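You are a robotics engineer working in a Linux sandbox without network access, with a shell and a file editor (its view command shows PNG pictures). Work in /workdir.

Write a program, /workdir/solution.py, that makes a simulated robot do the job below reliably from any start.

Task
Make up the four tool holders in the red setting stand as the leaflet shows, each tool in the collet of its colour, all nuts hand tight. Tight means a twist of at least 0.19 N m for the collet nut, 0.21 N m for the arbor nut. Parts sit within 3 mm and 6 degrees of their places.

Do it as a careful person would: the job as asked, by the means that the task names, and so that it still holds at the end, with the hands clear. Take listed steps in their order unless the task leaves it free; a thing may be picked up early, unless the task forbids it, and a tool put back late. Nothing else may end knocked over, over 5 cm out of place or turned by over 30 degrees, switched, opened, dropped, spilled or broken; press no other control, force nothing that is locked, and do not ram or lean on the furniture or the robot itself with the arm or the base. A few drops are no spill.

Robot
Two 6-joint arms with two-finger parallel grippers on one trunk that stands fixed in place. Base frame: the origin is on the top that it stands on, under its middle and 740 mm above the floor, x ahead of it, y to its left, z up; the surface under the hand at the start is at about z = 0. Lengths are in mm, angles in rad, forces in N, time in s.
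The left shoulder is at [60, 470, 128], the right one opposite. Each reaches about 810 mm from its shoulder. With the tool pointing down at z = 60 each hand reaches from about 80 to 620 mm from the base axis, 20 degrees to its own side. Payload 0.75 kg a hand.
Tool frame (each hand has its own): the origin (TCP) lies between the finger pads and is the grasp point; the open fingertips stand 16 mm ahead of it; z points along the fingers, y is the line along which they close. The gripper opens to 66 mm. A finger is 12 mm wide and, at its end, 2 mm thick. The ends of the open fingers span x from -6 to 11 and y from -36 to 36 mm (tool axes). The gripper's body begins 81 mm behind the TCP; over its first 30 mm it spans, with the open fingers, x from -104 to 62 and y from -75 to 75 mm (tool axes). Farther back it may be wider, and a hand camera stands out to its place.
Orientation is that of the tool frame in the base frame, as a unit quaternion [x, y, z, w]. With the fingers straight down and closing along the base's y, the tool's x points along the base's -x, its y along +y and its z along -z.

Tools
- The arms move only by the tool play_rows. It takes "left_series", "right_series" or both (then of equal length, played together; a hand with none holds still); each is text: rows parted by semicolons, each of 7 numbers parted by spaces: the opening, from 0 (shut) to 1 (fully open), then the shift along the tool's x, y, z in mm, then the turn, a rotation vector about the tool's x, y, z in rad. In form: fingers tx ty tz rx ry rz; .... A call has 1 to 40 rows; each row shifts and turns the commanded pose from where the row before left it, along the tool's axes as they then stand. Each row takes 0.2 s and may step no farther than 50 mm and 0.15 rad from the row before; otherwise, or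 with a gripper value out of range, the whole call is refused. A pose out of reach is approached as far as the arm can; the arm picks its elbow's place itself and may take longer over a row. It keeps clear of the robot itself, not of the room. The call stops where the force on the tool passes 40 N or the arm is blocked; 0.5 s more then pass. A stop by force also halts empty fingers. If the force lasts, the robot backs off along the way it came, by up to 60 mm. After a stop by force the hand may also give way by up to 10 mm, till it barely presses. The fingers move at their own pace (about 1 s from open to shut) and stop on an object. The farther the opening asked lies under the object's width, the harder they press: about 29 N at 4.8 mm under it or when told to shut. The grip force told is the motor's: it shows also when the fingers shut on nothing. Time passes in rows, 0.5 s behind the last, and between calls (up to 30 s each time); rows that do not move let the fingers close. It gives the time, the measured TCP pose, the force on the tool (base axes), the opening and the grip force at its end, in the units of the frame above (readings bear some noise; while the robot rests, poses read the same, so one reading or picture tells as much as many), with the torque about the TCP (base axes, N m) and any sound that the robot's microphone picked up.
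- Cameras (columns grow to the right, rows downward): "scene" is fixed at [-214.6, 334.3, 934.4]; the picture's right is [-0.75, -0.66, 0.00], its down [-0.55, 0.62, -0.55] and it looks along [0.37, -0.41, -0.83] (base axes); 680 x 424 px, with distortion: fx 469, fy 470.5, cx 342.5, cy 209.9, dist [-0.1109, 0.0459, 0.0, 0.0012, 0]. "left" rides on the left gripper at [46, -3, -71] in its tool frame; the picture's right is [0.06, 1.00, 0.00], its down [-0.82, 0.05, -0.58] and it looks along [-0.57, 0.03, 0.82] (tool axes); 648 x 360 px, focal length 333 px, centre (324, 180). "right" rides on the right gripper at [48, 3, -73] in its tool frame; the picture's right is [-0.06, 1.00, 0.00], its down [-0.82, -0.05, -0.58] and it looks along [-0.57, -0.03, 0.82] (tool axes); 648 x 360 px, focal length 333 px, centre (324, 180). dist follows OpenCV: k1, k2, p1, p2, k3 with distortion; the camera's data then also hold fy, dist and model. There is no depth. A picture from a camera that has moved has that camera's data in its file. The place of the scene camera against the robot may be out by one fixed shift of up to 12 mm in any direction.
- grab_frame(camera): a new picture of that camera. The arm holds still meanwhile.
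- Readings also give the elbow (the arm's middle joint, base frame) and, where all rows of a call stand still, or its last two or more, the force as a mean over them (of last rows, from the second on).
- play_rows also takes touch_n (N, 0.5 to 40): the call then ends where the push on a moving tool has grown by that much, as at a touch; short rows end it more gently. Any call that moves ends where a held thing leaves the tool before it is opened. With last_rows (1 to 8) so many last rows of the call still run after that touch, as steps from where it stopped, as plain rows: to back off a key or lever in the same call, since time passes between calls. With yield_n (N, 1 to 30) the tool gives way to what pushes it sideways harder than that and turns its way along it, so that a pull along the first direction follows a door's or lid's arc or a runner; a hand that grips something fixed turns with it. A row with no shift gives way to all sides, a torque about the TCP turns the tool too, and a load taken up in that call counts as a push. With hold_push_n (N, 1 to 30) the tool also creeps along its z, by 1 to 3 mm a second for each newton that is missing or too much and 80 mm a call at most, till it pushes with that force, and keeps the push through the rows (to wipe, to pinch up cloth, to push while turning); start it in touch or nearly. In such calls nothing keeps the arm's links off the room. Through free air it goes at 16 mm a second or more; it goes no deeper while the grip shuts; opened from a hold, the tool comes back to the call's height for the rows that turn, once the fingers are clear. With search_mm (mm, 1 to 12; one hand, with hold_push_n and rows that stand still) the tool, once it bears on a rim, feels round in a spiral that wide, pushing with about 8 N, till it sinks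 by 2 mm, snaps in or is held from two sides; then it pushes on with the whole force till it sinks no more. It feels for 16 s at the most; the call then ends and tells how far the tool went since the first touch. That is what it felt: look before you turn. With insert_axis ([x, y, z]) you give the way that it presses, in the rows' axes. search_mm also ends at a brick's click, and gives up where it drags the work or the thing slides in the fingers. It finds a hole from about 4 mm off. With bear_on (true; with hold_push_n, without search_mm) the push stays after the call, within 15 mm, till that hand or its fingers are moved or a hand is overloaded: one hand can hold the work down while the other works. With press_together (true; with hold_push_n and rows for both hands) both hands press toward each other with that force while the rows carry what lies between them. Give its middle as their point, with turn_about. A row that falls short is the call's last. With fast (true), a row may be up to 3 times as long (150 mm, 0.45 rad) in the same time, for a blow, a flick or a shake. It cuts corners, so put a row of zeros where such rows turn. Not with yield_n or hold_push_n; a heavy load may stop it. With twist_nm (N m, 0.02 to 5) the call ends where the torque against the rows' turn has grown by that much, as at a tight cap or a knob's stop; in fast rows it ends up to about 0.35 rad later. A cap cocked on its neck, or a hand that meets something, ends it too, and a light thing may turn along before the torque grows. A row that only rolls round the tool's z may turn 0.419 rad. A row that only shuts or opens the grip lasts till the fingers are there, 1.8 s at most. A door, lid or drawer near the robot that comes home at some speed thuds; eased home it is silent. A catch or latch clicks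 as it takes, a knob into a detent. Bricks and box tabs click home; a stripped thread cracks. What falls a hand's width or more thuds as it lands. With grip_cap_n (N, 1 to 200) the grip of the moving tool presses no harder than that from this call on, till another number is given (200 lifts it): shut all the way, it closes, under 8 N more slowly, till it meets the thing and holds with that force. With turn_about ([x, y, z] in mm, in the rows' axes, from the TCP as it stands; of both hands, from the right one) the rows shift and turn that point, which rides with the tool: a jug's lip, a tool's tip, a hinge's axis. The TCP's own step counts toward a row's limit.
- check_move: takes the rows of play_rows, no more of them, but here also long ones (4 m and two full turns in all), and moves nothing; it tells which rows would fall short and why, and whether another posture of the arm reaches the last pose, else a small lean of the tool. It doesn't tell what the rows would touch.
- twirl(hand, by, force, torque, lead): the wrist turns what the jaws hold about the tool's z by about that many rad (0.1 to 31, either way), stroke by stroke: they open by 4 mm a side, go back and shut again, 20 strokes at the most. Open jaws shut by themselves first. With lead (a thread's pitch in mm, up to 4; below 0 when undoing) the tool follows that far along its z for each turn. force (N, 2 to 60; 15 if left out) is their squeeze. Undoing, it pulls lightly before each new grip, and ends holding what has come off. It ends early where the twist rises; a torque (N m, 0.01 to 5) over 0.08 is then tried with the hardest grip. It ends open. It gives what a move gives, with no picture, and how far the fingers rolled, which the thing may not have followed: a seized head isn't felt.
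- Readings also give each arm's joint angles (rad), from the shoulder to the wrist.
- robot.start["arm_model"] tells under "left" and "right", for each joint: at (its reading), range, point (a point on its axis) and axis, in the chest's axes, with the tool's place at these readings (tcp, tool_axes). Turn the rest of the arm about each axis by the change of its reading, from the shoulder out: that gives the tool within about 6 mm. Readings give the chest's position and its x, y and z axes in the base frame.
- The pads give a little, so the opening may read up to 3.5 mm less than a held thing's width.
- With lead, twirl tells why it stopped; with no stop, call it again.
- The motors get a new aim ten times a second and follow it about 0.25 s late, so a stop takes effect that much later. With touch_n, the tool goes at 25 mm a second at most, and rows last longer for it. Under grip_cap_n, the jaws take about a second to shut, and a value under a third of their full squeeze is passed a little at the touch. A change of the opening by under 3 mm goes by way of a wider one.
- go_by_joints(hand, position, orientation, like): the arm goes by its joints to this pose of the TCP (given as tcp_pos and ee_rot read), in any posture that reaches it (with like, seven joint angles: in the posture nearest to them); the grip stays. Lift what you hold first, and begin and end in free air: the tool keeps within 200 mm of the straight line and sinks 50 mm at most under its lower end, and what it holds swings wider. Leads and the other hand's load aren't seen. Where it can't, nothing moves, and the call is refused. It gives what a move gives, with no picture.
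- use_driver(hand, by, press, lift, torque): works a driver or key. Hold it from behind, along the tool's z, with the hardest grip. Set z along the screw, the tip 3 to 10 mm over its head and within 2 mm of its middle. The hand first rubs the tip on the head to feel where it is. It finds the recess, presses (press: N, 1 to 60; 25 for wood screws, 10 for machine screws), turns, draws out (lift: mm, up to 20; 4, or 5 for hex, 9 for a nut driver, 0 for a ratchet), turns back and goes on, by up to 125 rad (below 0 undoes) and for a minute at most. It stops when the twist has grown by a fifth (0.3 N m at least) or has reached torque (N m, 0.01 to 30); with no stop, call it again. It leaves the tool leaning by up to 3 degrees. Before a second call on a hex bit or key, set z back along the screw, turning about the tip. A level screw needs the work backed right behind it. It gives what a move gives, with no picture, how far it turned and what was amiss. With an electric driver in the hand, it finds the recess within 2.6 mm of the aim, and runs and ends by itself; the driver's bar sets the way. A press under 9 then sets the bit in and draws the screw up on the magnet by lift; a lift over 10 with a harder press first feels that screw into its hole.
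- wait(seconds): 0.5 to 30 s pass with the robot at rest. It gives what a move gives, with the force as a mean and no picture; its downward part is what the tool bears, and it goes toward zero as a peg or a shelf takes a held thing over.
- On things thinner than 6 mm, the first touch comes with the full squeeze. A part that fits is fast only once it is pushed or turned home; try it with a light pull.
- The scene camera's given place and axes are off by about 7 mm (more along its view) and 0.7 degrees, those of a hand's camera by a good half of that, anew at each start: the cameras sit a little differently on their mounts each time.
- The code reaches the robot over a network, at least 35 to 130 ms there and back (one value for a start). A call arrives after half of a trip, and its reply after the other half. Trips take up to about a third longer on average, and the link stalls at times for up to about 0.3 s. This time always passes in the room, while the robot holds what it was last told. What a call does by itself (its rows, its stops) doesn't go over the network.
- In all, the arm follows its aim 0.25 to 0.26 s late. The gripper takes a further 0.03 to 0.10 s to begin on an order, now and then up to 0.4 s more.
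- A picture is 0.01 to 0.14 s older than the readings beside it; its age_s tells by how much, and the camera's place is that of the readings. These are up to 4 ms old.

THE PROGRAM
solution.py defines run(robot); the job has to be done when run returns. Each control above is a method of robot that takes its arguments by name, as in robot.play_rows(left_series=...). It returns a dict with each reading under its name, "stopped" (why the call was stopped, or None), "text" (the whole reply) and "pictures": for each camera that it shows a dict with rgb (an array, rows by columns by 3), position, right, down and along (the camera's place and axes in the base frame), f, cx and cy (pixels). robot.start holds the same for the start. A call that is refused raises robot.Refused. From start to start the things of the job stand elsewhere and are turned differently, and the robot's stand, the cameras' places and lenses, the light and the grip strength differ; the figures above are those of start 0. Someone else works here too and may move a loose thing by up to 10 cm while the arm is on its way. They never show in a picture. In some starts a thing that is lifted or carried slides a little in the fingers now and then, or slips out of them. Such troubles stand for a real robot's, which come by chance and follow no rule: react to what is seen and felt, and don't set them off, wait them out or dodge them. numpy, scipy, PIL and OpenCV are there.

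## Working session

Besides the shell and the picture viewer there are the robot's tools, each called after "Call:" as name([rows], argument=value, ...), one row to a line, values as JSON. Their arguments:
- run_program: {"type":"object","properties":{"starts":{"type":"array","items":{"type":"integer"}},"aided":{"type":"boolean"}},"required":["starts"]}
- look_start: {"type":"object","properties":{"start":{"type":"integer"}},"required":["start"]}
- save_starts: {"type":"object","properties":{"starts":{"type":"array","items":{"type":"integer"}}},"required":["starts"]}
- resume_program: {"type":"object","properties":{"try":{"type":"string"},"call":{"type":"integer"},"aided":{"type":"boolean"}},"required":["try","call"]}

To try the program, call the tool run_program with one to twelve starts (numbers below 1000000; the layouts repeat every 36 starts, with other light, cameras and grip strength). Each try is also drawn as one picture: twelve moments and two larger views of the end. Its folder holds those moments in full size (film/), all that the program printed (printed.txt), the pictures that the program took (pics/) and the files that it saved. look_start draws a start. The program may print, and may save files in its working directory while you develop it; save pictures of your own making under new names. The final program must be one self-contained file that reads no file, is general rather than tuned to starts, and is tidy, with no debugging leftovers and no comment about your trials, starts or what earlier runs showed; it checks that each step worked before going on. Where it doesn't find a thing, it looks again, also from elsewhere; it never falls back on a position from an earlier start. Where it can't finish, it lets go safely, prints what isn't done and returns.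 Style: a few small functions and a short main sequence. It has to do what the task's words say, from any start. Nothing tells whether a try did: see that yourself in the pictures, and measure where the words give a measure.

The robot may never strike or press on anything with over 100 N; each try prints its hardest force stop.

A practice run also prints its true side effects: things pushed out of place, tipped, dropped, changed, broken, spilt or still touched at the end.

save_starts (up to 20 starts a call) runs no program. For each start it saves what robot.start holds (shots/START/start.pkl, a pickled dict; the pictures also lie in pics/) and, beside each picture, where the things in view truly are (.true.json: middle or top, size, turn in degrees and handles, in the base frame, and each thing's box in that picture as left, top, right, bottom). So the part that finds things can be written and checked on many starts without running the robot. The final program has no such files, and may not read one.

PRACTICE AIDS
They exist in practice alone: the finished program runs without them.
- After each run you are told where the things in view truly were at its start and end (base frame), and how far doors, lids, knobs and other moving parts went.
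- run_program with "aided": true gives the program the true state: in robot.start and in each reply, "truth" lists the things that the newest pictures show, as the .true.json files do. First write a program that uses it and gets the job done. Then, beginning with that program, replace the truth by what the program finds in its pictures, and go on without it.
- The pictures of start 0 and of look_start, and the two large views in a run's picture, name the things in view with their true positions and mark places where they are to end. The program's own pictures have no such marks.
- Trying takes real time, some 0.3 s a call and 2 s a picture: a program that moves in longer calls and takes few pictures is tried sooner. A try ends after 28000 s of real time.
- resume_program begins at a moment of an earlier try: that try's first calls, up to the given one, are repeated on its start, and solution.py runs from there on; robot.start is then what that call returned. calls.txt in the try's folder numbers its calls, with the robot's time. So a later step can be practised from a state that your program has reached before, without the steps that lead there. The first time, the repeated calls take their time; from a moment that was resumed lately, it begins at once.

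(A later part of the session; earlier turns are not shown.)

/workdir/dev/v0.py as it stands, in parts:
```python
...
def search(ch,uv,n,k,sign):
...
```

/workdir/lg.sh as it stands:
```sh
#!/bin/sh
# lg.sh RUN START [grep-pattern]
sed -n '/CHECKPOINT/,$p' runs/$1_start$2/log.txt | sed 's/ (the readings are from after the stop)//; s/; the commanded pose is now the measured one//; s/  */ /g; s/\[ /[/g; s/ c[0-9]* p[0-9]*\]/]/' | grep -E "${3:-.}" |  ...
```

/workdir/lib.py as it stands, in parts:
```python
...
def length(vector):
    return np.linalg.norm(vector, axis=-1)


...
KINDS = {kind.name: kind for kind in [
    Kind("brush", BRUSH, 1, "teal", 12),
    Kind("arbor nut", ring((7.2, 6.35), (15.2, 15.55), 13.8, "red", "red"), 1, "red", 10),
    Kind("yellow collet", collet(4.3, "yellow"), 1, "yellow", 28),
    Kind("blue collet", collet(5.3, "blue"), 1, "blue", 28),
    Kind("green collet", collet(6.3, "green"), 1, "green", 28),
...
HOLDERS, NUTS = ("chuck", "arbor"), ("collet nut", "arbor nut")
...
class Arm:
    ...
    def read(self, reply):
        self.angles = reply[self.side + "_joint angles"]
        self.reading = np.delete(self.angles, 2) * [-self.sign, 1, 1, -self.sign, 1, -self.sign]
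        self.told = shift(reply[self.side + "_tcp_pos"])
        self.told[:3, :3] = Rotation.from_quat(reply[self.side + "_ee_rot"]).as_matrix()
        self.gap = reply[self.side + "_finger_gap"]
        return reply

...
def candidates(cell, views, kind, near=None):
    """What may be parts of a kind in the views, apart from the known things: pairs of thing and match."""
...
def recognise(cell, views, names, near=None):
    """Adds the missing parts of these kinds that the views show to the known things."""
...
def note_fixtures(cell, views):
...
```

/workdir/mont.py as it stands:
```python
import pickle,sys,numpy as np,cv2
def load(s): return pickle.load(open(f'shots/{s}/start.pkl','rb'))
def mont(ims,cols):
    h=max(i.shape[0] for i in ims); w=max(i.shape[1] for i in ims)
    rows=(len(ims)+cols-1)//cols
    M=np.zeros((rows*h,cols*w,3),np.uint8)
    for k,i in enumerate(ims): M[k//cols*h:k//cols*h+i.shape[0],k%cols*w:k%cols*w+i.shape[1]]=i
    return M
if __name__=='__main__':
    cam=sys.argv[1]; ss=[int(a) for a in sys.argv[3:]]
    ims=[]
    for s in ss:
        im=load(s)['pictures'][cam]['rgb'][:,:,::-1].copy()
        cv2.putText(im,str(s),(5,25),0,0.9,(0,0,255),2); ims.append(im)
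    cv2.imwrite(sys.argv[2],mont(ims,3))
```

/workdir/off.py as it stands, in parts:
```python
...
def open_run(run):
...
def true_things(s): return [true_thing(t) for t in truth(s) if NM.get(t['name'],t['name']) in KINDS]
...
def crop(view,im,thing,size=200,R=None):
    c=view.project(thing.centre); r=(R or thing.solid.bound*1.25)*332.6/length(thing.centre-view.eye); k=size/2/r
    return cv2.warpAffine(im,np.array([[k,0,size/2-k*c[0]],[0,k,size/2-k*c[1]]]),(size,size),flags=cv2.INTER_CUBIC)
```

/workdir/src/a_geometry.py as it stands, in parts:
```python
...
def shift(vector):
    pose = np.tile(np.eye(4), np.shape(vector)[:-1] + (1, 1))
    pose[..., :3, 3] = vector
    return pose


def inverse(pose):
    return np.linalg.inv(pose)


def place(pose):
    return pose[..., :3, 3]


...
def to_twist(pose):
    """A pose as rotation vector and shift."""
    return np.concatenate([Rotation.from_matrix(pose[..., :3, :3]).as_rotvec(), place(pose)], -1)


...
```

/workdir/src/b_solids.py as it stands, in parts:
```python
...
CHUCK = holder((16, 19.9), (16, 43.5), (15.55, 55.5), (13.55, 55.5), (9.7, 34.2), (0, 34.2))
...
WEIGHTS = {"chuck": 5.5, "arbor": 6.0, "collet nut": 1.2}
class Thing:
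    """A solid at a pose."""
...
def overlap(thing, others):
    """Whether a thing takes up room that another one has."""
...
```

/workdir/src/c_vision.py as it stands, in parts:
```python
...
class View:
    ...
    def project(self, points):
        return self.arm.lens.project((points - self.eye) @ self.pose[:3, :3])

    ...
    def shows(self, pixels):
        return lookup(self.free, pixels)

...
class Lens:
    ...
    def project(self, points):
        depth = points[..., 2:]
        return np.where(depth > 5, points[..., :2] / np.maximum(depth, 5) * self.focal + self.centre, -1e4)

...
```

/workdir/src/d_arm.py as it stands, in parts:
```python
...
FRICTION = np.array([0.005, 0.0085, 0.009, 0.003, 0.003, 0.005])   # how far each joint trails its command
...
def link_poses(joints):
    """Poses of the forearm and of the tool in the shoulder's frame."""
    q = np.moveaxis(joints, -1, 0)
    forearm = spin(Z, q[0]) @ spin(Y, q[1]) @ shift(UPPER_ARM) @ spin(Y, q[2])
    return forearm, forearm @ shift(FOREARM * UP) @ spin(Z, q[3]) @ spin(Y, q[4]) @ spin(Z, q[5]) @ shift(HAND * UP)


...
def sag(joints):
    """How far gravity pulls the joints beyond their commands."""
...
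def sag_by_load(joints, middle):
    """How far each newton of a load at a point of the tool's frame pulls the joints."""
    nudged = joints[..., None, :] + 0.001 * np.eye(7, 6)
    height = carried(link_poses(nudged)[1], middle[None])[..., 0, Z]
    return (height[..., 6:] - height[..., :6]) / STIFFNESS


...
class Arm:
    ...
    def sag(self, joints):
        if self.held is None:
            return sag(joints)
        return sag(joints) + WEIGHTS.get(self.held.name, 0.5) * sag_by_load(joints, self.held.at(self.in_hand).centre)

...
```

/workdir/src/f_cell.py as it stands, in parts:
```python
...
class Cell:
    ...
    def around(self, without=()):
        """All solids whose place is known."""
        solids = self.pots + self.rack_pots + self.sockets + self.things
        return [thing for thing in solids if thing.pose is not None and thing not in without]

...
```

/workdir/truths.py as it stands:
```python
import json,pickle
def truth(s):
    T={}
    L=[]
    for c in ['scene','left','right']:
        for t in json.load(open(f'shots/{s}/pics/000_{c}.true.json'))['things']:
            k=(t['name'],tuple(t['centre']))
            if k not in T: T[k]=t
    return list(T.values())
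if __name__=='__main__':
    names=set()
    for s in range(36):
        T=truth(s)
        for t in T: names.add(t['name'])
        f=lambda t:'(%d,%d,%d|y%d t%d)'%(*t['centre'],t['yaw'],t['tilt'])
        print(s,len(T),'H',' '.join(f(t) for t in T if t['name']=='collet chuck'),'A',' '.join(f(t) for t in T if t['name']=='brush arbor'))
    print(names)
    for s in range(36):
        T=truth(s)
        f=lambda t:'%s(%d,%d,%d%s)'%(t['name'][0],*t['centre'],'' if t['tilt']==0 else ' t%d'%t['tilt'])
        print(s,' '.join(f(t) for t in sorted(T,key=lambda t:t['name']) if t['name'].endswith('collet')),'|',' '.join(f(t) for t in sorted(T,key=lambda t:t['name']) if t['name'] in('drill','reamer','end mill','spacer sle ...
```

```bash
cd /workdir && cat > loads.py <<'E'
import sys,re,glob
for d in sorted(glob.glob('runs/%s_start*'%sys.argv[1])):
    out=[]
    for l in open(d+'/log.txt'):
        m=re.search(r'gripped (chuck|arbor) (\w+) h (\S+) tilt (\S+) gap (\S+)',l)
        if m: out.append('\n  %s %s h%s t%s g%s:'%(m[1],m[2][0],m[3],m[4],m[5]))
        m=re.search(r'load (chuck|arbor) pic (\d+) share (\S+) gap (\S+) \[\s*(\S+)\s+(\S+)',l)
        if m: out.append(' p%s(%s %.0f)'%(m[2],m[3],float(m[6])))
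    print(d[5:],re.sub(r'\n[^\n]*:(?=\n|$)','',''.join(out)))
E
python loads.py 021; ./lg.sh 021 11 . 250 | grep -v "renew\|go_by_joints" | awk -F'[][]' '$2>420 && $2<530' | grep -v "believed" | cut -c1-260
```

```text
021_start0 
  arbor l h10 t-70 g43.5: p37(0.52 0) p38(0.67 3) p39(0.67 0)
  chuck l h10 t-40 g44.2: p70(0.60 0) p71(0.88 -0) p72(0.87 0)
021_start1 
  arbor l h10 t90 g42.7: p34(0.55 1) p35(0.57 0) p36(0.55 -0)
  arbor r h39 t24 g35.4: p45(0.70 -0) p46(0.67 0) p47(0.63 0)
  chuck r h10 t-60 g44.4: p52(0.46 2) p53(0.53 -0) p54(0.54 0)
  chuck l h10 t-40 g44.9: p59(0.72 2) p60(0.92 -0) p61(0.94 0)
  chuck l h10 t90 g45.0: p66(0.43 1) p67(0.55 0) p68(0.52 0)
021_start11 
  arbor l h10 t-40 g45.1: p33(0.81 -0) p34(0.90 -0) p35(0.89 0)
  arbor r h39 t0 g35.0: p38(0.49 3) p39(0.45 -2) p40(0.47 -0)
  arbor r h39 t0 g35.1: p45(0.47 -1) p46(0.46 2) p47(0.46 -2)
  chuck r h10 t-60 g44.7: p52(0.52 -1) p53(0.58 1) p54(0.59 -2)
  chuck l h10 t-80 g43.3: p59(0.60 0) p60(0.62 0) p61(0.61 -0)
  chuck l h10 t90 g43.1: p68(0.60 0) p69(0.61 -5) p70(0.61 0) p71(0.59 0)
021_start3 
021_start8 
  arbor l h10 t-70 g43.9: p38(0.50 1) p39(0.27 28) p40(0.40 16) p41(0.34 0) p42(0.58 -6) p43(0.22 -11) p44(0.28 12) p45(0.27 11) p46(0.25 -16) p47(0.27 -6)
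021_start9 
  arbor l h10 t-70 g45.1: p40(0.29 24) p41(0.29 -6) p42(0.28 -0) p43(0.32 -30) p44(0.24 0)
  arbor l h10 t-40 g45.4: p52(0.58 3) p53(0.51 1) p54(0.40 1)
  arbor l h39 t0 g31.3: p62(0.27 -27) p63(0.24 -0) p64(0.29 -3)
  arbor l h10 t90 g43.4: p114(0.54 1) p115(0.61 0) p116(0.59 0)
  arbor l h39 t0 g35.4: p121(0.56 0) p122(0.55 -0) p123(0.55 -0)
[425.5] look chuck pic [57] match 0.64 [-0.43 -1.04 1.55] at [249.38 359.09 22.87] [1. -0.09 -0. ]
[425.5] TRUE collet chuck [241.0, 360.0, 22.0] yaw -5.0 tilt 90 [0.0, 43.0]
[425.5] PLAN chuck cost 8.6 take 4.2 from [242.15 359.74 22.9 ] to [297.6 -26.22 99. ] [0. 0. 1.]
[434.2] look chuck pic [58] match 0.63 [-0.41 0.46 -0.88] at [248.97 359.58 21.95] [1. -0.09 -0.01]
[434.2] look chuck pic [57, 58] match 0.63 [-0.15 0.41 -0.58] at [249.23 359.53 22.25] [1. -0.09 -0.01]
[438.7] gripped chuck left h 10 tilt -80 gap 43.3
[440.7] load chuck pic 59 share 0.60 gap 43.3 [0.14 0.28 0.7 -0.09 0.45 -0.48]
[440.7] TRUE collet chuck [240.0, 361.0, 79.0] yaw 109.0 tilt 90 [58.0, 101.0]
[447.5] load chuck pic 60 share 0.62 gap 43.3 [0.03 0.01 0.16 0. -0.02 -0.06]
[447.5] TRUE collet chuck [295.0, -28.0, 167.0] yaw -14.0 tilt 1 [104.0, 231.0]
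[447.5] target share 0.65 [-0.52 -0.14 0.05]
[448.9] over miss 1.9 [-0.31 0.64 57.41]
[450.2] load chuck pic 61 share 0.61 gap 43.3 [0.01 -0.08 0.05 -0.04 -0.04 -0.01]
[450.2] TRUE collet chuck [295.0, -27.0, 131.0] yaw -15.0 tilt 1 [67.0, 194.0]
[455.3] put at [0.1 -0.58 0.55]
[455.3] TRUE collet chuck [295.0, -28.0, 93.0] yaw -15.0 tilt 1 [29.0, 156.0]
[465.4] CALL play_rows {} stopped None | left hand out of reach, approached as far as the arm can: row 26 (row 26: the arm can't take that pose from this posture; short by 22.0 mm and 0.07 rad) F[0.0, 0.8, 4.7] T[-0.08, 0.08, 0.07] gap 66.0
[465.4] TROUBLE the left arm was stopped on its way
[475.4] look chuck pic [62] match 0.47 [-1.23 0.16 0.4 ] at [296.35 -26.03 91.4 ] [-0. 0.01 1. ]
[475.4] look chuck pic [62] match 0.47 [-1.23 0.16 0.4 ] at [296.35 -26.03 91.4 ] [-0. 0.01 1. ]
[481.8] gripped chuck right h 41 tilt 0 gap 31.2
[486.4] CALL play_rows {'twist_nm': 0.25, 'hold_push_n': 4} stopped stopped in row 20 (right hand): the torque grew by the amount asked | F[-0.1, 0.4, -1.6] T[-0.03, 0.05, 0.04] gap 31.3
[486.4] keyed z -1.5928916131285291 turn -2.079
[492.7] look chuck pic [63] match 0.41 [0.17 0.69 -0.24] at [296.68 -25.37 83.76] [0.02 0. 1. ]
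[492.7] TRUE collet chuck [295.0, -28.0, 77.0] yaw 90.0 tilt 0 [14.0, 140.0]
[492.7] SEAT chuck [-0.93 0.85 -0.24] tilt 1.0
[492.7] DONE chuck 1
[500.7] look chuck pic [64] match 0.67 [-0.63 -1.02 1.25] at [405.81 30.25 22.45] [0.96 -0.27 -0.04]
[500.7] TRUE collet chuck [398.0, 32.0, 22.0] yaw -15.0 tilt 90 [0.0, 43.0]
[500.7] PLAN chuck cost 9.2 take 5.4 from [398.83 32.18 22.71] to [297.46 58.78 99. ] [0. 0. 1.]
[504.7] look chuck pic [65] match 0.57 [1.77 1.07 -0.79] at [407.61 31.42 21.88] [0.97 -0.25 -0.01]
[504.7] look chuck pic [64, 65] match 0.54 [0.72 1.4 0.16] at [406.55 31.73 22.75] [0.97 -0.26 -0.02]
[511.2] TROUBLE the fingers do not get around the chuck
[518.3] look chuck pic [66] match 0.61 [0.17 -0.31 -0.2 ] at [406.7 31.37 22.42] [0.96 -0.26 -0.03]
[518.3] TRUE collet chuck [398.0, 32.0, 22.0] yaw -15.0 tilt 90 [0.0, 43.0]
[518.3] PLAN chuck cost 9.1 take 5.4 from [399.72 33.28 22.67] to [297.46 58.78 99. ] [0. 0. 1.]
[522.1] look chuck pic [67] match 0.56 [0.37 -0.7 -0.78] at [407.1 30.75 21.85] [0.97 -0.25 -0. ]
[522.1] look chuck pic [66, 67] match 0.58 [0.43 -0.53 -0.6 ] at [407.16 30.91 21.98] [0.97 -0.25 -0.01]
[529.5] gripped chuck left h 10 tilt 90 gap 43.1
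```

```bash
cd /workdir && for s in 3 9; do grep -E "found (chuck|arbor 0)" runs/021_start$s/log.txt | head -4; done; cat > t36.py <<'E'
from off import *
import lib,sys
lib.dbg=lambda *a:None
def prep(run):
    cell,views=open_run(run)
    n=int(re.search(r' p(\d+)\] CHECKPOINT',open('runs/%s/log.txt'%run).read())[1]) if run>'012' else len(views)
    views=[v for v in views[:n] if v.gap>60]; note_fixtures(cell,views); return cell,views
if __name__=='__main__':
  for run in sys.argv[1:]:
    cell,views=prep(run); T=[t for t in true_things(int(run.split('start')[1])%36) if t.name in HOLDERS]
    for name in HOLDERS:
        F=candidates(cell,views,KINDS[name])
        def lab(t):
            d=min([(length(t.centre-o.centre),i) for i,o in enumerate(T)]); o=T[d[1]]; return '%s%d:%.0f'%(o.name[0],d[1],d[0]) if d[0]<40 else 'x'
        print(run,name,*['%.2f(%s)'%(m,lab(t)) for t,m in F[:7]])
E
python t36.py 021_start3 021_start9 021_start1
```

```text
[ 154.7 c163 p38] found chuck 0.51 [314.17 594.17  23.07] [-0.57  0.82 -0.01]
[ 154.7 c163 p38] found chuck 0.47 [445.24 147.55  19.98] [-0.66  0.75 -0.02]
[ 154.7 c163 p38] found chuck 0.45 [425.81 273.39  21.23] [-0.84 -0.54 -0.01]
[ 154.7 c163 p38] found arbor 0.36 [305.7  605.71  22.02] [-0.57  0.82 -0.03]
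[ 149.6 c149 p35] found chuck 0.65 [263.48 404.88  22.06] [-0.35 -0.94  0.01]
[ 149.6 c149 p35] found chuck 0.60 [438.75 205.47  21.93] [ 0.91  0.41 -0.02]
[ 149.6 c149 p35] found chuck 0.59 [377.85 229.22  21.96] [-0.31 -0.95  0.01]
[ 149.6 c149 p35] found arbor 0.44 [258.54 391.27  21.33] [-0.35 -0.94  0.  ]
021_start3 chuck 0.51(c1:2) 0.47(c2:5) 0.45(c0:4) 0.41(a3:14) 0.26(a3:20) 0.16(x) 0.09(x)
021_start3 arbor 0.37(c1:14) 0.36(a3:1) 0.32(c2:13) 0.30(c1:21) 0.29(c0:12) 0.28(c0:17) 0.17(c2:25)
021_start9 chuck 0.65(c2:8) 0.60(c1:6) 0.59(c0:6) 0.34(a3:17) 0.22(a3:24) 0.20(x) 0.13(x)
021_start9 arbor 0.46(c1:10) 0.44(c2:18) 0.43(a3:9) 0.40(c2:24) 0.39(c0:23) 0.36(c0:17) 0.13(x)
021_start1 chuck 0.66(c0:1) 0.48(c1:2) 0.41(c2:4) 0.32(a3:23) 0.25(x) 0.25(a3:14) 0.16(x)
021_start1 arbor 0.60(a3:3) 0.40(c0:13) 0.40(c1:15) 0.27(c2:6) 0.26(c0:20) 0.21(c1:21) 0.21(x)
```

```bash
cd /workdir && ./lg.sh 021 1 . 330 | grep -v "renew\|go_by_joints" | awk -F'[][]' '$2>648 && $2<850' | sed "s/{'hold_push.*} stopped/stopped/" | cut -c1-230; grep -E "^\[ (66|67|68|7[0-4])" runs/021_start1/held.txt | cut -c1-150
```

```text
[651.0] look drill pic [86] match 0.67 [1.81 -0.28 0.01] at [440.26 -463.28 7.9 ] [0.01 0. 1. ]
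[651.0] TRUE drill [435.0, -464.0, 56.0] yaw -90.0 tilt 0 [8.0, 103.0]
[651.0] PLAN drill cost 1.8 take 0.8 from [440.78 -463.22 55.4 ] to [297.03 56.93 118. ] [0. 0. 1.]
[652.6] look drill pic [86, 87] match 0.58 [-0.26 -0.15 0.16] at [439.62 -462.92 8.07] [0.02 -0.01 1. ]
[656.6] gripped drill right h 74 tilt 24 gap 6.4
[658.6] load drill pic 88 share 0.73 gap 6.4 [-0.32 -2.02 0.13 0.62 -0.23 0.24]
[658.6] believed [441.23 -464.43 108.73] tilt 1.5
[658.6] TRUE drill [436.0, -465.0, 110.0] yaw -89.0 tilt 1 [63.0, 158.0]
[663.5] load drill pic 89 share 0.75 gap 6.4 [-0.11 0.3 0.04 -0.03 -0.08 0.1 ]
[663.5] believed [295.41 59.1 207.84] tilt 0.4
[663.5] TRUE drill [293.0, 59.0, 209.0] yaw -21.0 tilt 1 [161.0, 256.0]
[663.5] target share 0.47 [0.23 0.06 0.03]
[666.7] over miss 7.9 [0.29 2.07 45.45]
[685.3] CALL play_rows stopped None | the right tool went since the first touch: [0.6, 3.7, -2.6] F[0.6, 0.0, 8.8] T[-0.16, -0.01, -0.01] gap 6.5
[685.3] felt in, short 30.4 [2.95 11.5 30.37]
[702.1] CALL play_rows stopped None | the right tool went since the first touch: [-0.3, 3.2, -2.1] F[0.1, -1.4, 7.8] T[-0.2, -0.01, 0.05] gap 6.5
[702.1] felt in, short 28.8 [2.9 15.03 28.76]
[719.0] CALL play_rows stopped None | the right tool went since the first touch: [-0.7, 2.7, -2.2] F[0.9, 0.5, 7.1] T[0.07, -0.14, 0.02] gap 6.5
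[719.0] felt in, short 26.5 [2.27 18.2 26.54]
[722.3] load drill pic 90 share 0.30 gap 6.5 [0.42 4.95 -0.21 2.01 -0.46 0.19]
[722.3] believed [296.98 52.29 212.82] tilt 4.5
[722.3] TRUE drill [294.0, 54.0, 221.0] yaw -7.0 tilt 10 [174.0, 269.0]
[723.6] load drill pic 91 share 0.35 gap 6.5 [0.14 0.53 -0.08 -0.02 -0.06 0.08]
[723.6] believed [297.44 58.24 206.38] tilt 1.1
[723.6] TRUE drill [295.0, 60.0, 215.0] yaw -7.0 tilt 6 [167.0, 262.0]
[723.6] target share 0.00 [0. 0. 0.]
[725.7] over miss 0.8 [0.45 -0.19 38.47]
[746.2] CALL play_rows stopped None | the right tool went since the first touch: [-0.1, 1.9, -1.4] F[0.4, -3.2, 7.9] T[-0.1, -0.03, 0.03] gap 6.5
[746.2] felt in, short -9.7 [3.2 6.36 -9.68]
[746.2] put at [3.23 6.35 -9.68]
[746.2] TRUE drill [296.0, 62.0, 165.0] yaw -6.0 tilt 7 [118.0, 213.0]
[753.1] look drill pic [92] match 0.51 [-0.4 0.32 0.08] at [296.46 57.26 118.08] [0. -0. 1.]
[753.1] TRUE drill [295.0, 57.0, 166.0] yaw -3.0 tilt 0 [118.0, 213.0]
[753.1] SEAT drill [-0.57 0.33 0.08] tilt 0.2
[753.1] DONE drill 0
[756.4] look reamer pic [93] match 0.82 [-0.15 -1.04 -0.3 ] at [438.24 -319.02 8.09] [-0.01 -0. 1. ]
[756.4] TRUE reamer [435.0, -320.0, 58.0] yaw -90.0 tilt 0 [8.0, 108.0]
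[756.4] PLAN reamer cost 0.0 take 0.0 from [437.79 -319.18 58.09] to [297.41 -28.07 118. ] [0. 0. 1.]
[758.9] look reamer pic [93, 94] match 0.67 [-0.08 -0.24 0.05] at [438.03 -319.09 8.13] [-0.01 -0.01 1. ]
[762.8] gripped reamer right h 76 tilt 0 gap 8.4
[764.8] load reamer pic 95 share 0.77 gap 8.5 [0.06 -1.7 -0. 0.58 -0.2 0.96]
[764.8] believed [439.47 -320.28 112.3 ] tilt 1.9
[764.8] TRUE reamer [436.0, -320.0, 113.0] yaw -88.0 tilt 1 [62.0, 163.0]
[768.2] load reamer pic 96 share 0.78 gap 8.5 [-0.03 0.19 -0. -0.01 -0.04 0.05]
[768.2] believed [296.04 -28.8 213.6 ] tilt 0.2
[768.2] TRUE reamer [294.0, -28.0, 214.0] yaw -50.0 tilt 1 [164.0, 264.0]
[768.2] target share 0.48 [-0.15 -0.11 -0.02]
[773.4] over miss 2.3 [-1.15 1.08 39.54]
[786.4] CALL play_rows stopped stopped in row 3 (right hand): it sank and bears again, or is held from two sides | the right tool went since the first touch: [0.6, -5.4, -35.0] F[-1.9, -0.5, 0.2] T[0.12, -0.03, 
[786.4] felt in, short -1.6 [0.46 -1.58 -1.6 ]
[786.4] put at [0.3 -1.69 -1.62]
[786.4] TRUE reamer [295.0, -29.0, 168.0] yaw -46.0 tilt 2 [118.0, 218.0]
[793.3] look reamer pic [97] match 0.74 [-0.21 0.61 1.35] at [297.42 -27.78 119.36] [-0. 0.01 1. ]
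[793.3] TRUE reamer [295.0, -27.0, 168.0] yaw -46.0 tilt 0 [118.0, 218.0]
[793.3] SEAT reamer [0.01 0.29 1.36] tilt 0.4
[793.3] DONE reamer 1
[797.4] look end mill pic [98] match 0.67 [-0.46 -1.27 -0.24] at [438.26 -394.17 7.69] [0. 0.03 1. ]
[797.4] TRUE end mill [435.0, -392.0, 50.0] yaw -90.0 tilt 0 [8.0, 91.0]
[797.4] PLAN end mill cost 0.1 take 0.1 from [438.47 -392.81 49.16] to [297.8 -113.07 118. ] [0. 0. 1.]
[802.0] look end mill pic [98, 99] match 0.71 [0.14 1.23 -0.21] at [438.24 -391.98 7.46] [0.01 0.01 1. ]
[809.1] gripped end mill right h 68 tilt 0 gap 10.7
[811.1] load end mill pic 100 share 0.78 gap 10.7 [0.03 -1.02 -0.01 -0.09 -0.19 0.58]
[811.1] believed [438.6 -391. 99.8] tilt 0.5
[811.1] TRUE end mill [434.0, -391.0, 102.0] yaw -90.0 tilt 0 [61.0, 144.0]
[814.6] load end mill pic 101 share 0.69 gap 10.7 [0.05 -0.1 0. 0.23 0.04 0.12]
[814.6] believed [295.04 -112.54 199.38] tilt 0.4
[814.6] TRUE end mill [292.0, -112.0, 201.0] yaw -120.0 tilt 1 [159.0, 242.0]
[814.6] target share 0.42 [-0.15 0.14 0.02]
[819.6] over miss 0.8 [0.49 0.56 38.01]
[839.5] CALL play_rows stopped None | the right tool went since the first touch: [-1.3, 0.3, -1.3] F[3.7, 3.5, 8.5] T[0.0, -0.14, 0.08] gap 10.7
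[839.5] felt in, short -3.3 [0.59 3. -3.29]
[839.5] put at [0.45 3.14 -3.27]
[839.5] TRUE end mill [294.0, -111.0, 160.0] yaw -112.0 tilt 1 [118.0, 201.0]
[846.2] look end mill pic [102] match 0.65 [-0.25 0.62 -1.29] at [297.46 -112.64 116.71] [0. 0. 1.]
[846.2] TRUE end mill [294.0, -112.0, 160.0] yaw -113.0 tilt 0 [118.0, 201.0]
[846.2] SEAT end mill [-0.33 0.43 -1.29] tilt 0.3
[846.2] DONE end mill 2
[849.9] look collet nut pic [103] match 0.62 [0.15 0.58 -0.4 ] at [320.57 -391.72 24. ] [0. 0. 1.]
[849.9] TRUE collet nut [315.0, -392.0, 35.0] yaw -90.0 tilt 0 [24.0, 46.0]
[849.9] PLAN collet nut cost 3.0 take 0.0 from [320.59 -391.71 34.8 ] to [170. 0. 0.] [0. 0. 1.]
[ 663.5 c650] play_rows drill [295.4  59.2 207.9] 0.2 true ([293.0, 59.0, 209.0], 1) gap 6.4 F [1.0, 0.3, 0.8]
[ 664.7 c653] play_rows drill [299.6  57.9 194. ] 0.8 true ([297.0, 58.0, 195.0], 1) gap 6.4 F [3.9, 7.4, 2.2]
[ 665.6 c655] play_rows drill [298.   54.5 199. ] 0.9 true ([295.0, 54.0, 200.0], 1) gap 6.4 F [0.3, 1.6, -1.9]
[ 666.7 c657] play_rows drill [297.   58.4 210.9] 0.9 true ([294.0, 58.0, 211.0], 0) gap 6.4 F [0.4, 0.5, -1.6]
[ 685.3 c658] play_rows drill [298.3  64.9 195.7] 4.8 true ([295.0, 63.0, 200.0], 2) gap 6.5 F [0.6, 0.0, 8.8]
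[ 702.1 c659] play_rows drill [298.2  68.4 194.1] 5.0 true ([295.0, 66.0, 200.0], 4) gap 6.5 F [0.1, -1.4, 7.8]
[ 719.0 c660] play_rows drill [297.5  71.5 191.9] 5.1 true ([294.0, 68.0, 199.0], 7) gap 6.5 F [0.9, 0.5, 7.1]
[ 720.3 c662] play_rows drill [291.9  69.8 196.1] 2.7 true ([288.0, 67.0, 204.0], 8) gap 6.5 F [-2.0, -5.9, -2.6]
[ 721.2 c663] go_by_joints drill [295.3  73.8 202.7] 4.1 true ([291.0, 71.0, 210.0], 6) gap 6.5 F [-1.3, -2.2, -1.8]
[ 722.3 c666] play_rows drill [297.9  56.4 213.4] 0.5 true ([294.0, 54.0, 221.0], 10) gap 6.5 F [-2.7, -7.2, -3.7]
[ 723.6 c670] play_rows drill [297.4  58.5 206.4] 0.6 true ([295.0, 60.0, 215.0], 6) gap 6.5 F [2.3, 6.5, 1.4]
[ 724.8 c673] play_rows drill [295.9  56.2 203.6] 0.1 true ([294.0, 57.0, 212.0], 5) gap 6.5 F [3.1, 6.7, 1.5]
[ 725.7 c675] play_rows drill [297.4  56.5 204. ] 0.3 true ([294.0, 58.0, 212.0], 5) gap 6.5 F [-1.2, -2.8, -1.6]
[ 746.2 c676] play_rows drill [299.   61.4 155.8] 2.7 true ([296.0, 62.0, 165.0], 7) gap 6.5 F [0.4, -3.2, 7.9]
[ 747.2 c677] play_rows drill [295.2  60.7 144.4] 1.2 true ([295.0, 57.0, 166.0], 0) gap 23.9 F [1.6, 0.9, 1.5]
```

```bash
cd /workdir && cat > t37.py <<'E'
from off import *
import sys
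for run in sys.argv[1:]:
    M=pickle.load(open('runs/%s/mov.pkl'%run,'rb'))
    for side in ('left','right'):
        R=[m for m in M if m[0]==side and m[6]]
        print(run,side,len(R))
        for j in range(6):
            A,b,small=[],[],[]
            for _,q0,path,cmd,q,bias,free,held in R:
                full=np.vstack([q0,path])[:,j]; d=np.diff(full); d=d[np.abs(d)>0.001]
                if not len(d) or abs(q[j]-q0[j])<0.003: continue
                s=np.sign(d[-1])
                if len(d)==1 and np.sign(q[j]-q0[j])!=s: continue
                g=sag(q)[j]+(0 if held is None else WEIGHTS.get(held[0],0.5)*sag_by_load(q,held[1])[j])
                A.append([1,s,g,s*abs(g)]); b.append(cmd[j]-q[j]); small.append(abs(q[j]-q0[j])<0.03)
            A,b,small=np.array(A),np.array(b)*1000,np.array(small); A[:,2:]*=1000
            ok=np.abs(b-np.median(b))<40
            if j not in (1,2,4): A=A[:,:2]
            c=np.linalg.lstsq(A[ok],b[ok],rcond=None)[0]; r=b-A@c
            print('   j%d n%d'%(j,ok.sum()),c.round(2),'sd big %.1f small %.1f'%(r[ok&~small].std(),r[ok&small].std()),'lead small-big %.1f'%np.mean((r*A[:,1])[ok&small]))
E
python t37.py 021_start1 021_start11 2>&1 | grep -v Warn
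```

```text
021_start1 left 95
   j0 n46 [3.56 2.69] sd big 5.6 small 4.4 lead small-big 3.2
   j1 n72 [ 1.61  1.43 -1.28  0.63] sd big 6.1 small 4.6 lead small-big 0.6
   j2 n81 [-8.91 11.79 -0.53 -0.31] sd big 13.2 small 10.2 lead small-big 0.4
   j3 n69 [-0.74  2.68] sd big 7.8 small 9.8 lead small-big -0.5
   j4 n78 [ 2.54  1.39 -0.41 -0.01] sd big 6.7 small 3.9 lead small-big -0.0
   j5 n73 [2.54 3.73] sd big 5.9 small 4.2 lead small-big -0.9
021_start1 right 191
   j0 n99 [-1.08  4.5 ] sd big 5.0 small 2.5 lead small-big -0.1
   j1 n147 [ 0.08  1.26 -1.41  0.72] sd big 5.8 small 6.2 lead small-big -0.5
   j2 n168 [ 1.79  6.34 -0.89  0.25] sd big 9.1 small 8.8 lead small-big -3.4
   j3 n115 [1.87 2.05] sd big 5.2 small 4.3 lead small-big -0.6
   j4 n177 [-0.85  3.45 -0.45  0.09] sd big 6.3 small 6.0 lead small-big -3.2
   j5 n131 [0.15 5.41] sd big 5.8 small 5.2 lead small-big -0.5
021_start11 left 115
   j0 n55 [1.12 5.14] sd big 8.6 small 2.9 lead small-big 0.9
   j1 n85 [-4.73  4.64 -1.26  0.56] sd big 9.8 small 6.9 lead small-big -1.8
   j2 n88 [17.34  9.44 -1.51  0.03] sd big 13.9 small 12.0 lead small-big -1.2
   j3 n79 [-0.26  5.43] sd big 7.5 small 7.9 lead small-big -0.8
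   j4 n96 [-1.73  3.69 -0.5  -0.03] sd big 9.8 small 8.8 lead small-big -0.3
   j5 n87 [-0.59  6.13] sd big 6.8 small 7.1 lead small-big -0.9
021_start11 right 231
   j0 n97 [2.44 4.2 ] sd big 7.6 small 4.3 lead small-big 1.2
   j1 n168 [ 5.82  2.87 -1.5   0.68] sd big 7.1 small 5.5 lead small-big -0.6
   j2 n189 [-10.82   6.34  -0.21   0.35] sd big 9.2 small 8.6 lead small-big -2.0
   j3 n134 [-0.68  1.86] sd big 6.5 small 3.9 lead small-big -0.4
   j4 n195 [-0.77  3.   -0.72  0.25] sd big 7.3 small 8.2 lead small-big -2.5
   j5 n143 [1.57 5.82] sd big 7.4 small 5.2 lead small-big -1.4
```

```bash
cd /workdir && cat > t38.py <<'E'
from off import *
import sys
run,side=sys.argv[1:3]
M=pickle.load(open('runs/%s/mov.pkl'%run,'rb')); prev=None; n=0
for _,q0,path,cmd,q,bias,free,held in [m for m in M if m[0]==side]:
    full=np.vstack([q0,path]); s=np.zeros(6)
    for d in np.diff(full,axis=0): s=np.where(np.abs(d)>0.001,np.sign(d),s)
    g=sag(q)+(0 if held is None else WEIGHTS.get(held[0],0.5)*sag_by_load(q,held[1]))
    jump=prev is not None and np.abs(q0-prev).max()>0.004
    prev=q
    if jump: print('  -- jump')
    if np.abs(q-q0).max()>0.3:
        r=(cmd-q+g-s*FRICTION)*1000
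        e=to_twist(inverse(link_poses(q+r/1000)[1])@link_poses(q)[1]); w=place(link_poses(q+r/1000)[1])-place(link_poses(q)[1])
        print(n,r.round().astype(int),w.round().astype(int),held[0] if held else '')
    n+=1
E
python t38.py 021_start1 right | awk '!(/jump/ && last ~ /jump/){print} {last=$0}' | head -90; grep -A2 "renew from" runs/021_start1/log.txt | cut -c1-200 | head -24
```

```text
0 [-10   3   5   8  -4  -7] [ 2 -1 -2] 
1 [ 2 -3  9  6 -3  6] [-2  1 -1] 
2 [-4  4 -4  8  3  2] [1 0 0] 
3 [ -4  12 -24   6  15   2] [1 0 1] 
4 [ 0  1  3  3 -2 -2] [-1  0 -1] 
5 [-2  4 -6 -2  5 -9] [ 1 -1  0] 
6 [-5 -6  5  5 -4 -6] [ 1 -2  1] 
7 [-12   5   4   8   7   2] [ 1 -1  1] 
8 [-5  2 -8  3 -1  5] [ 1 -2  1] 
9 [-3 -6 11 -2 -7 -2] [ 1 -2 -1] 
10 [-15  -1  11  14  19  -1] [-2  0 -2] 
11 [ 3 -1  4 -4  1  1] [-1  0 -1] 
12 [-3  2  6  1  8  0] [-2  0 -2] 
13 [ 2 -4  7 -1  7  5] [-3  0 -2] 
14 [-4 -2  5 -3 -4  9] [ 2 -2 -1] 
15 [ -3 -20  41  -3 -19 -11] [-2 -1 -2] 
16 [ 1  3 10  5 -7  4] [ 2  0 -3] 
17 [-5 -7 13  7 -5 -3] [ 3 -1  1] 
18 [  2 -15  36   0 -17  -5] [-2  0 -2] 
19 [ 4 -1  7 -7  4  6] [-1  0 -2] 
20 [5 5 4 5 5 8] [ 1  2 -3] 
21 [-1  0 -1  0  1  3] [1 0 0] 
22 [ -1 -17  14   5 -11   3] [-1 -1  5] 
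  -- jump
27 [-4 -9 -5  2  4  0] [ 2 -1  6] 
28 [  5 -20   8  -3  -2   9] [-3 -1  9] 
37 [-2 -7 -2 -5  3  2] [ 2 -1  5] 
38 [  4 -13   3  -2   3   4] [-3 -1  6] 
  -- jump
45 [  0 -12   8  -1  -7   5] [ 0 -1  3] 
46 [  4 -13   0  -2   4   5] [-3 -1  7] 
  -- jump
51 [-3 -6  4  7 13  1] [-3 -3  0] arbor
  -- jump
57 [ 3  3 11  7 -3 -2] [-3  1 -4] 
  -- jump
64 [-4  6  0  1 -2 -1] [ 2 -1 -3] 
65 [  1   9 -15   4  13   0] [-1  0 -1] 
  -- jump
74 [ -2   2   5  -9 -10  -5] [ 2  0 -4] chuck
  -- jump
80 [ -2 -11   8   5  -4  -7] [-1 -1  2] 
  -- jump
85 [-2  1  1  7 -3 -7] [ 0  1 -1] 
86 [10 12 -3 -4  0 10] [ 4  1 -2] 
87 [ -4   8 -17   0  14  -3] [ 2 -1  1] 
  -- jump
92 [ 0 -2  3  3 -2  5] [-1  0  0] 
  -- jump
93 [ 2  0  6  4 -3  3] [-2  1 -2] 
94 [-16   0   6  12   5  -9] [-1 -1 -2] 
95 [-2  1 -3 -2 -5 -1] [2 1 0] 
96 [ 5 -6  2 -4 -1  9] [-1  0  1] 
  -- jump
100 [  1 -15  15  -3  -4   1] [-1 -2  4] yellow collet
108 [ 4 -2  0  6  0  3] [0 3 1] 
109 [ 0 -2  3  2 -2  1] [0 0 0] 
  -- jump
115 [ -4 -19   5  -4  -3   4] [ 2 -2  8] blue collet
  -- jump
124 [  0 -13  11  -1 -10   2] [-1 -1  3] 
125 [ 0 -5 -1  4  3 -3] [0 1 2] 
  -- jump
130 [ -6 -15  23   1 -14  -5] [ 0 -4 -1] green collet
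  -- jump
138 [  5 -10   8   1  -4   6] [-3  0  1] 
139 [-14  -9   8  16   2 -20] [-3 -2  0] 
  -- jump
144 [-5 -5 -2  2  6  2] [ 2 -2  3] drill
  -- jump
155 [ -2 -12   9   2  -4   4] [ 0 -2  3] 
156 [ 0 -6  5  3  4 -2] [-2  0  0] 
157 [-2  1  3  5 -3  0] [ 0  0 -1] 
  -- jump
161 [ -3  17 -31   1  17  -2] [2 0 0] reamer
  -- jump
169 [-1  4 -6 -5  1 -1] [1 0 0] 
170 [ 5 -8 17 -1 -8 12] [-2  0 -1] 
171 [ -2  -8  10  -2  -6 -10] [-1 -1  0] 
  -- jump
178 [ -4  -1 -18  -4  12  -6] [ 2 -1  6] end mill
  -- jump
186 [ -3  -3   5   9  -3 -12] [-1  0  0] 
187 [-6  1  3  7 -5 -7] [ 0 -1 -1] 
188 [-1  0  0  3  3 -3] [0 0 0] 
192 [-10  -5  12  -2  -6  -1] [ 4 -3 -1] collet nut
198 [-11   8   2   9  -2 -13] [ 3  0 -2] 
[   0.0 c0 p0] renew from [ 275.24 -222.6   331.52]
[   1.1 c1 p0]   CALL go_by_joints {'hand': 'right', 'position': [274.6083631690652, -223.57244633269445, 338.416568805736], 'like': [0.853, -0.033, 0.0, 1.258, 0.002, 1.936, 0.85], 'orientation': [-0
[   1.1 c1 p0] renew to [ 275.1  -222.48  331.52]
[   3.6 c4 p0] renew from [286.17  37.18 247.38]
[   4.5 c5 p0]   CALL go_by_joints {'hand': 'left', 'position': [285.72281028653185, 37.586889711654294, 257.9357145938618], 'like': [1.089, 0.555, 0.0, 0.691, 0.0, 1.918, 1.082], 'orientation': [0.00
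[   4.5 c5 p0] renew to [286.17  37.18 247.38]
--
[ 328.5 c298 p49] renew from [ 300.27 -197.6   209.53]
[ 329.5 c299 p49]   CALL go_by_joints {'hand': 'right', 'position': [298.7107582765697, -199.4277546496644, 225.87269530895907], 'like': [0.838, 0.023, 0.0, 1.604, 0.017, 1.552, -0.347], 'orientation'
[ 329.5 c299 p49] renew to [ 300.48 -197.36  211.76]
--
[ 396.0 c361 p56] renew from [ 300.19 -113.46  210.7 ]
[ 397.0 c362 p56]   CALL go_by_joints {'hand': 'right', 'position': [298.7223656075612, -116.12587305894795, 230.3870350093328], 'like': [0.97, 0.237, 0.0, 1.316, 0.012, 1.604, -0.581], 'orientation':
[ 397.0 c362 p56] renew to [ 301.16 -112.73  213.41]
--
[ 465.4 c426 p63] renew from [298.58 -28.59 213.76]
[ 466.4 c427 p63]   CALL go_by_joints {'hand': 'right', 'position': [298.3502062397034, -32.13897351536485, 224.5116989421801], 'like': [1.066, 0.539, 0.0, 0.833, 0.014, 1.78, -2.143], 'orientation': 
[ 466.4 c427 p63] renew to [298.35 -27.77 214.53]
--
[ 550.0 c502 p70] renew from [296.75  56.6  209.59]
[ 551.0 c503 p70]   CALL go_by_joints {'hand': 'left', 'position': [297.90888465069577, 52.136976413758134, 222.27762781834977], 'like': [1.068, 0.396, 0.0, 1.087, -0.035, 1.618, -0.503], 'orientation
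[ 551.0 c503 p70] renew to [297.08  56.03 213.21]
--
[ 720.3 c662 p90] renew from [292.19  71.84 223.89]
```

```bash
cd /workdir && sed -n '1,3p;650,662p' runs/021_start1/calls.txt | cut -c1-220; python - <<'E'
from off import *
M=pickle.load(open('runs/021_start1/mov.pkl','rb'))
R=[m for m in M if m[0]=='right']
for k in range(143,149):
    _,q0,path,cmd,q,bias,free,held=R[k]
    print(k,'want',((path[-1]-q0)*1000).round().astype(int),'got',((q-q0)*1000).round().astype(int),'lag',((cmd-q)*1000).round().astype(int),'bias',(bias*1000).round().astype(int),'dcmd',((cmd-R[k-1][3])*1000).round().astype(int))
print(q)
E
```

```text
1 1.1 s go_by_joints
2 1.2 s check_move
3 1.4 s check_move
650 663.5 s play_rows
651 663.6 s grab_frame
652 663.8 s check_move
653 664.7 s play_rows
654 664.8 s check_move
655 665.6 s play_rows
656 665.8 s check_move
657 666.7 s play_rows
658 685.3 s play_rows
659 702.1 s play_rows
660 719.0 s play_rows
661 719.1 s check_move
662 720.3 s play_rows
143 want [   2  -90 -104   -1  197    2] got [  -2  -87 -101    7  185  -14] lag [ -3 -30 -16   6   5  -3] bias [ -5 -21  -7   7   2  -8] dcmd [   2 -105 -124   -1  197    2]
144 want [ 1135   702 -1360    -4   678   -36] got [ 1140   707 -1358    -6   672   -38] lag [  0 -14  -7  -1   0  -3] bias [ -2 -20 -15   1   0   1] dcmd [ 1144   722 -1349   -13   667   -37]
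145 want [ -4 -24  59   0 -42   2] got [ -9  -7  58   4 -44   0] lag [ -3 -46  -5  -6  -1   8] bias [  0 -37 -14  -3   1   3] dcmd [-12 -38  60   0 -45  11]
146 want [  5 -17   1  -4   2   2] got [  2 -13   5  -5  10   2] lag [  8 -50  -9  -5  -4   9] bias [  3 -41 -16  -2  -3   4] dcmd [ 12 -17   1  -4   7   2]
147 want [ 3 -4 -4  1 -8  0] got [  5  -7 -21  -2  -3   5] lag [  5 -47  -8  -2 -11   4] bias [  1 -40  -8  -2  -8   1] dcmd [  3  -4 -20   1 -10   0]
148 want [  0  18 -95   0  78  -1] got [  7  31 -79   2  89   2] lag [ -7 -23 -40  -2 -12  -3] bias [  0 -18 -14   0  -3   0] dcmd [   7   12   49   -9 -102    8]
[1.16 0.56 0.83 0.01 1.34 0.02]
```

```bash
cd /workdir && cat > t39.py <<'E'
from off import *
import sys
def signs(q0,path,q):
    s=np.zeros(6)
    for d in np.diff(np.vstack([q0,path]),axis=0): s=np.where(np.abs(d)>0.001,np.sign(d),s)
    ok=((q-q0)*s>0.0025)|(np.abs(q-q0)>0.05)
    return s*ok
for run in sys.argv[1:]:
    M=pickle.load(open('runs/%s/mov.pkl'%run,'rb'))
    for side in ('left','right'):
        R=[m for m in M if m[0]==side]; out=[]
        for j in range(6):
            A,b=[],[]
            for a,m in zip(R,R[1:]):
                if not(a[6] and m[6]) or np.abs(m[1]-a[4]).max()>0.001 or np.abs(m[4]-m[1]).max()>0.25 or (a[7] is None)!=(m[7] is None): continue
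                s0,s1=signs(a[1],a[2],a[4])[j],signs(m[1],m[2],m[4])[j]
                if s0*s1==0: continue
                G=lambda m:sag(m[4])[j]+(0 if m[7] is None else WEIGHTS.get(m[7][0],0.5)*sag_by_load(m[4],m[7][1])[j])
                A.append([s1-s0,(s1-s0)*abs(G(m))*1000]); b.append(1000*((m[3]-m[4])[j]+G(m)-(a[3]-a[4])[j]-G(a)))
            A,b=np.array(A),np.array(b)
            if len(b)<8: continue
            if j not in(1,2): A=A[:,:1]
            c=np.linalg.lstsq(A,b,rcond=None)[0]; r=b-A@c; same=A[:,0]==0
            out.append('j%d %s sd%.1f/%.1f'%(j,c.round(2 if j in(1,2) else 1),r[same].std(),r[~same].std()))
        print(run[4:],side[0],*out)
E
python t39.py 021_start{0,1,11,9} 2>&1 | grep -v Warn | sed 's/  */ /g'
```

```text
start0 l j1 [0.06 0.81] sd2.6/0.0 j2 [4.76 0.2 ] sd5.7/3.2 j3 [2.8] sd5.1/4.3 j4 [-0.8] sd4.4/3.1 j5 [5.8] sd5.1/5.2
start0 r j0 [3.2] sd2.9/1.7 j1 [4.94 0.24] sd3.4/6.1 j2 [6.6 0.12] sd5.6/3.7 j3 [0.6] sd1.3/2.9 j4 [1.1] sd5.1/3.7 j5 [2.9] sd5.2/3.5
start1 l j0 [3.3] sd0.2/4.4 j1 [-6.81 1.71] sd3.1/0.0 j2 [ 8.23 -0.06] sd5.1/3.4 j3 [1.4] sd4.0/1.7 j4 [1.3] sd4.9/2.9 j5 [1.9] sd4.8/4.9
start1 r j0 [3.2] sd3.1/2.7 j1 [-4.32 1.23] sd3.9/4.6 j2 [ 9.72 -0.1 ] sd6.4/8.6 j3 [1.1] sd3.3/2.6 j4 [1.7] sd5.4/5.3 j5 [3.1] sd5.0/4.5
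start11 l j1 [0.7 0.64] sd3.6/2.4 j2 [ 8.96 -0.11] sd8.4/9.5 j3 [1.1] sd6.2/4.6 j4 [1.7] sd5.3/4.8 j5 [3.9] sd7.0/6.1
start11 r j0 [3.4] sd3.3/3.2 j1 [-0.03 0.77] sd4.8/5.1 j2 [-0.89 0.82] sd7.7/4.7 j3 [0.7] sd5.9/2.7 j4 [1.3] sd5.8/5.7 j5 [3.1] sd7.5/4.9
start9 l j0 [3.1] sd0.5/1.5 j1 [9.01 0.23] sd7.5/6.9 j2 [10.66 -0.36] sd10.7/6.4 j3 [1.5] sd6.3/5.5 j4 [0.7] sd7.4/5.1 j5 [3.4] sd5.6/6.2
start9 r
```

```bash
cd /workdir && ./lg.sh 021 9 "follow up chuck|found|TROUBLE|look chuck" 130 | awk -F'[][]' '$2>660' | head -30; cat > t40.py <<'E'
from t36 import *
cell,views=open_run('021_start9'); n=35; note_fixtures(cell,views[:n]); recognise(cell,views[:n],[k for k in KINDS if k not in HOLDERS])
p=np.array([393,62,20.])
S=[v for v in views[125:260] if v.shows(v.project(p)) and length(v.eye-p)<330]
print([v.n for v in S])
ims=[crop(v,v.rgb[...,::-1],Thing('chuck',CHUCK,shift(p)),300,110) for v in S[:8]]
cv2.imwrite('tmp/a.png',mont(ims,4))
for t,m in candidates(cell,S[:2],KINDS['chuck'],p)[:4]: print('%.2f'%m,t.centre,t.axis,[o.name for o in cell.around() if overlap(t,[o])])
E
python t40.py
```

```text
[780.4] look chuck pic [126] match 0.00 [0.53 -2.47 0.19] at [261.52 395.61 22.52] [-0.34 -0.94 0.04]
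[783.2] look chuck pic [127] match 0.00 [1.96 0.54 -0.28] at [262.53 398.78 21.92] [-0.4 -0.92 0.02]
[788.3] look chuck pic [128] match 0.00 [-0.53 0.19 -0.08] at [260.91 398.12 22.33] [-0.28 -0.96 0.05]
[788.3] follow up chuck 0.21 [389.94 389.07 23.78]
[793.5] follow up chuck 0.10 [311.14 432.31 22.45]
[815.9] follow up chuck 0.10 [388.74 475.18 22.22]
[819.8] follow up chuck 0.08 [383.05 431.44 22.18]
[861.9] follow up chuck 0.05 [356.76 470.25 22.77]
[1001.5] follow up chuck 0.10 [103.92 -564.6 22.64]
[1014.9] follow up chuck 0.05 [436.76 479.57 22.44]
[1024.4] TROUBLE the chuck is not to be found
[1044.4] follow up chuck 0.09 [304.3 441.97 23.27]
[1051.8] follow up chuck 0.09 [404.29 390.01 22.72]
[1059.7] follow up chuck 0.09 [379.93 480.1 23.14]
[1098.2] follow up chuck 0.18 [426.68 465.29 22.95]
[1106.0] follow up chuck 0.06 [-35.53 412.16 22.56]
[1234.8] follow up chuck 0.13 [108.19 -565.04 22.48]
[1247.6] TROUBLE the chuck is not to be found
[1266.7] follow up chuck 0.36 [304.13 431.58 21.77]
[1271.2] follow up chuck 0.32 [385.45 389.78 23.28]
[1287.4] follow up chuck 0.11 [382.99 473.29 22.08]
[1320.9] follow up chuck 0.26 [300.59 384.88 22.88]
[1333.2] follow up chuck 0.05 [-27.85 404.35 22.54]
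[1374.8] follow up chuck 0.29 [391.34 76.06 23.38]
[1466.8] follow up chuck 0.12 [119.58 -576.05 22.76]
[1477.4] follow up chuck 0.10 [424.16 475.43 22.84]
[1488.1] TROUBLE the chuck is not to be found
[1505.7] follow up chuck 0.47 [302.5 437.12 23.53]
[1515.3] follow up chuck 0.20 [339.23 459.88 22.64]
[1520.6] follow up chuck 0.11 [388.89 476.09 22.61]
[163, 216]
0.62 [386.81  63.66  19.12] [0.49 0.84 0.25] []
0.27 [377.11  65.43  33.5 ] [0.5  0.81 0.3 ] []
0.27 [376.26  73.94  47.44] [-0.42 -0.58  0.7 ] []
0.22 [384.66  80.68  34.76] [-0.43 -0.77  0.47] []
```

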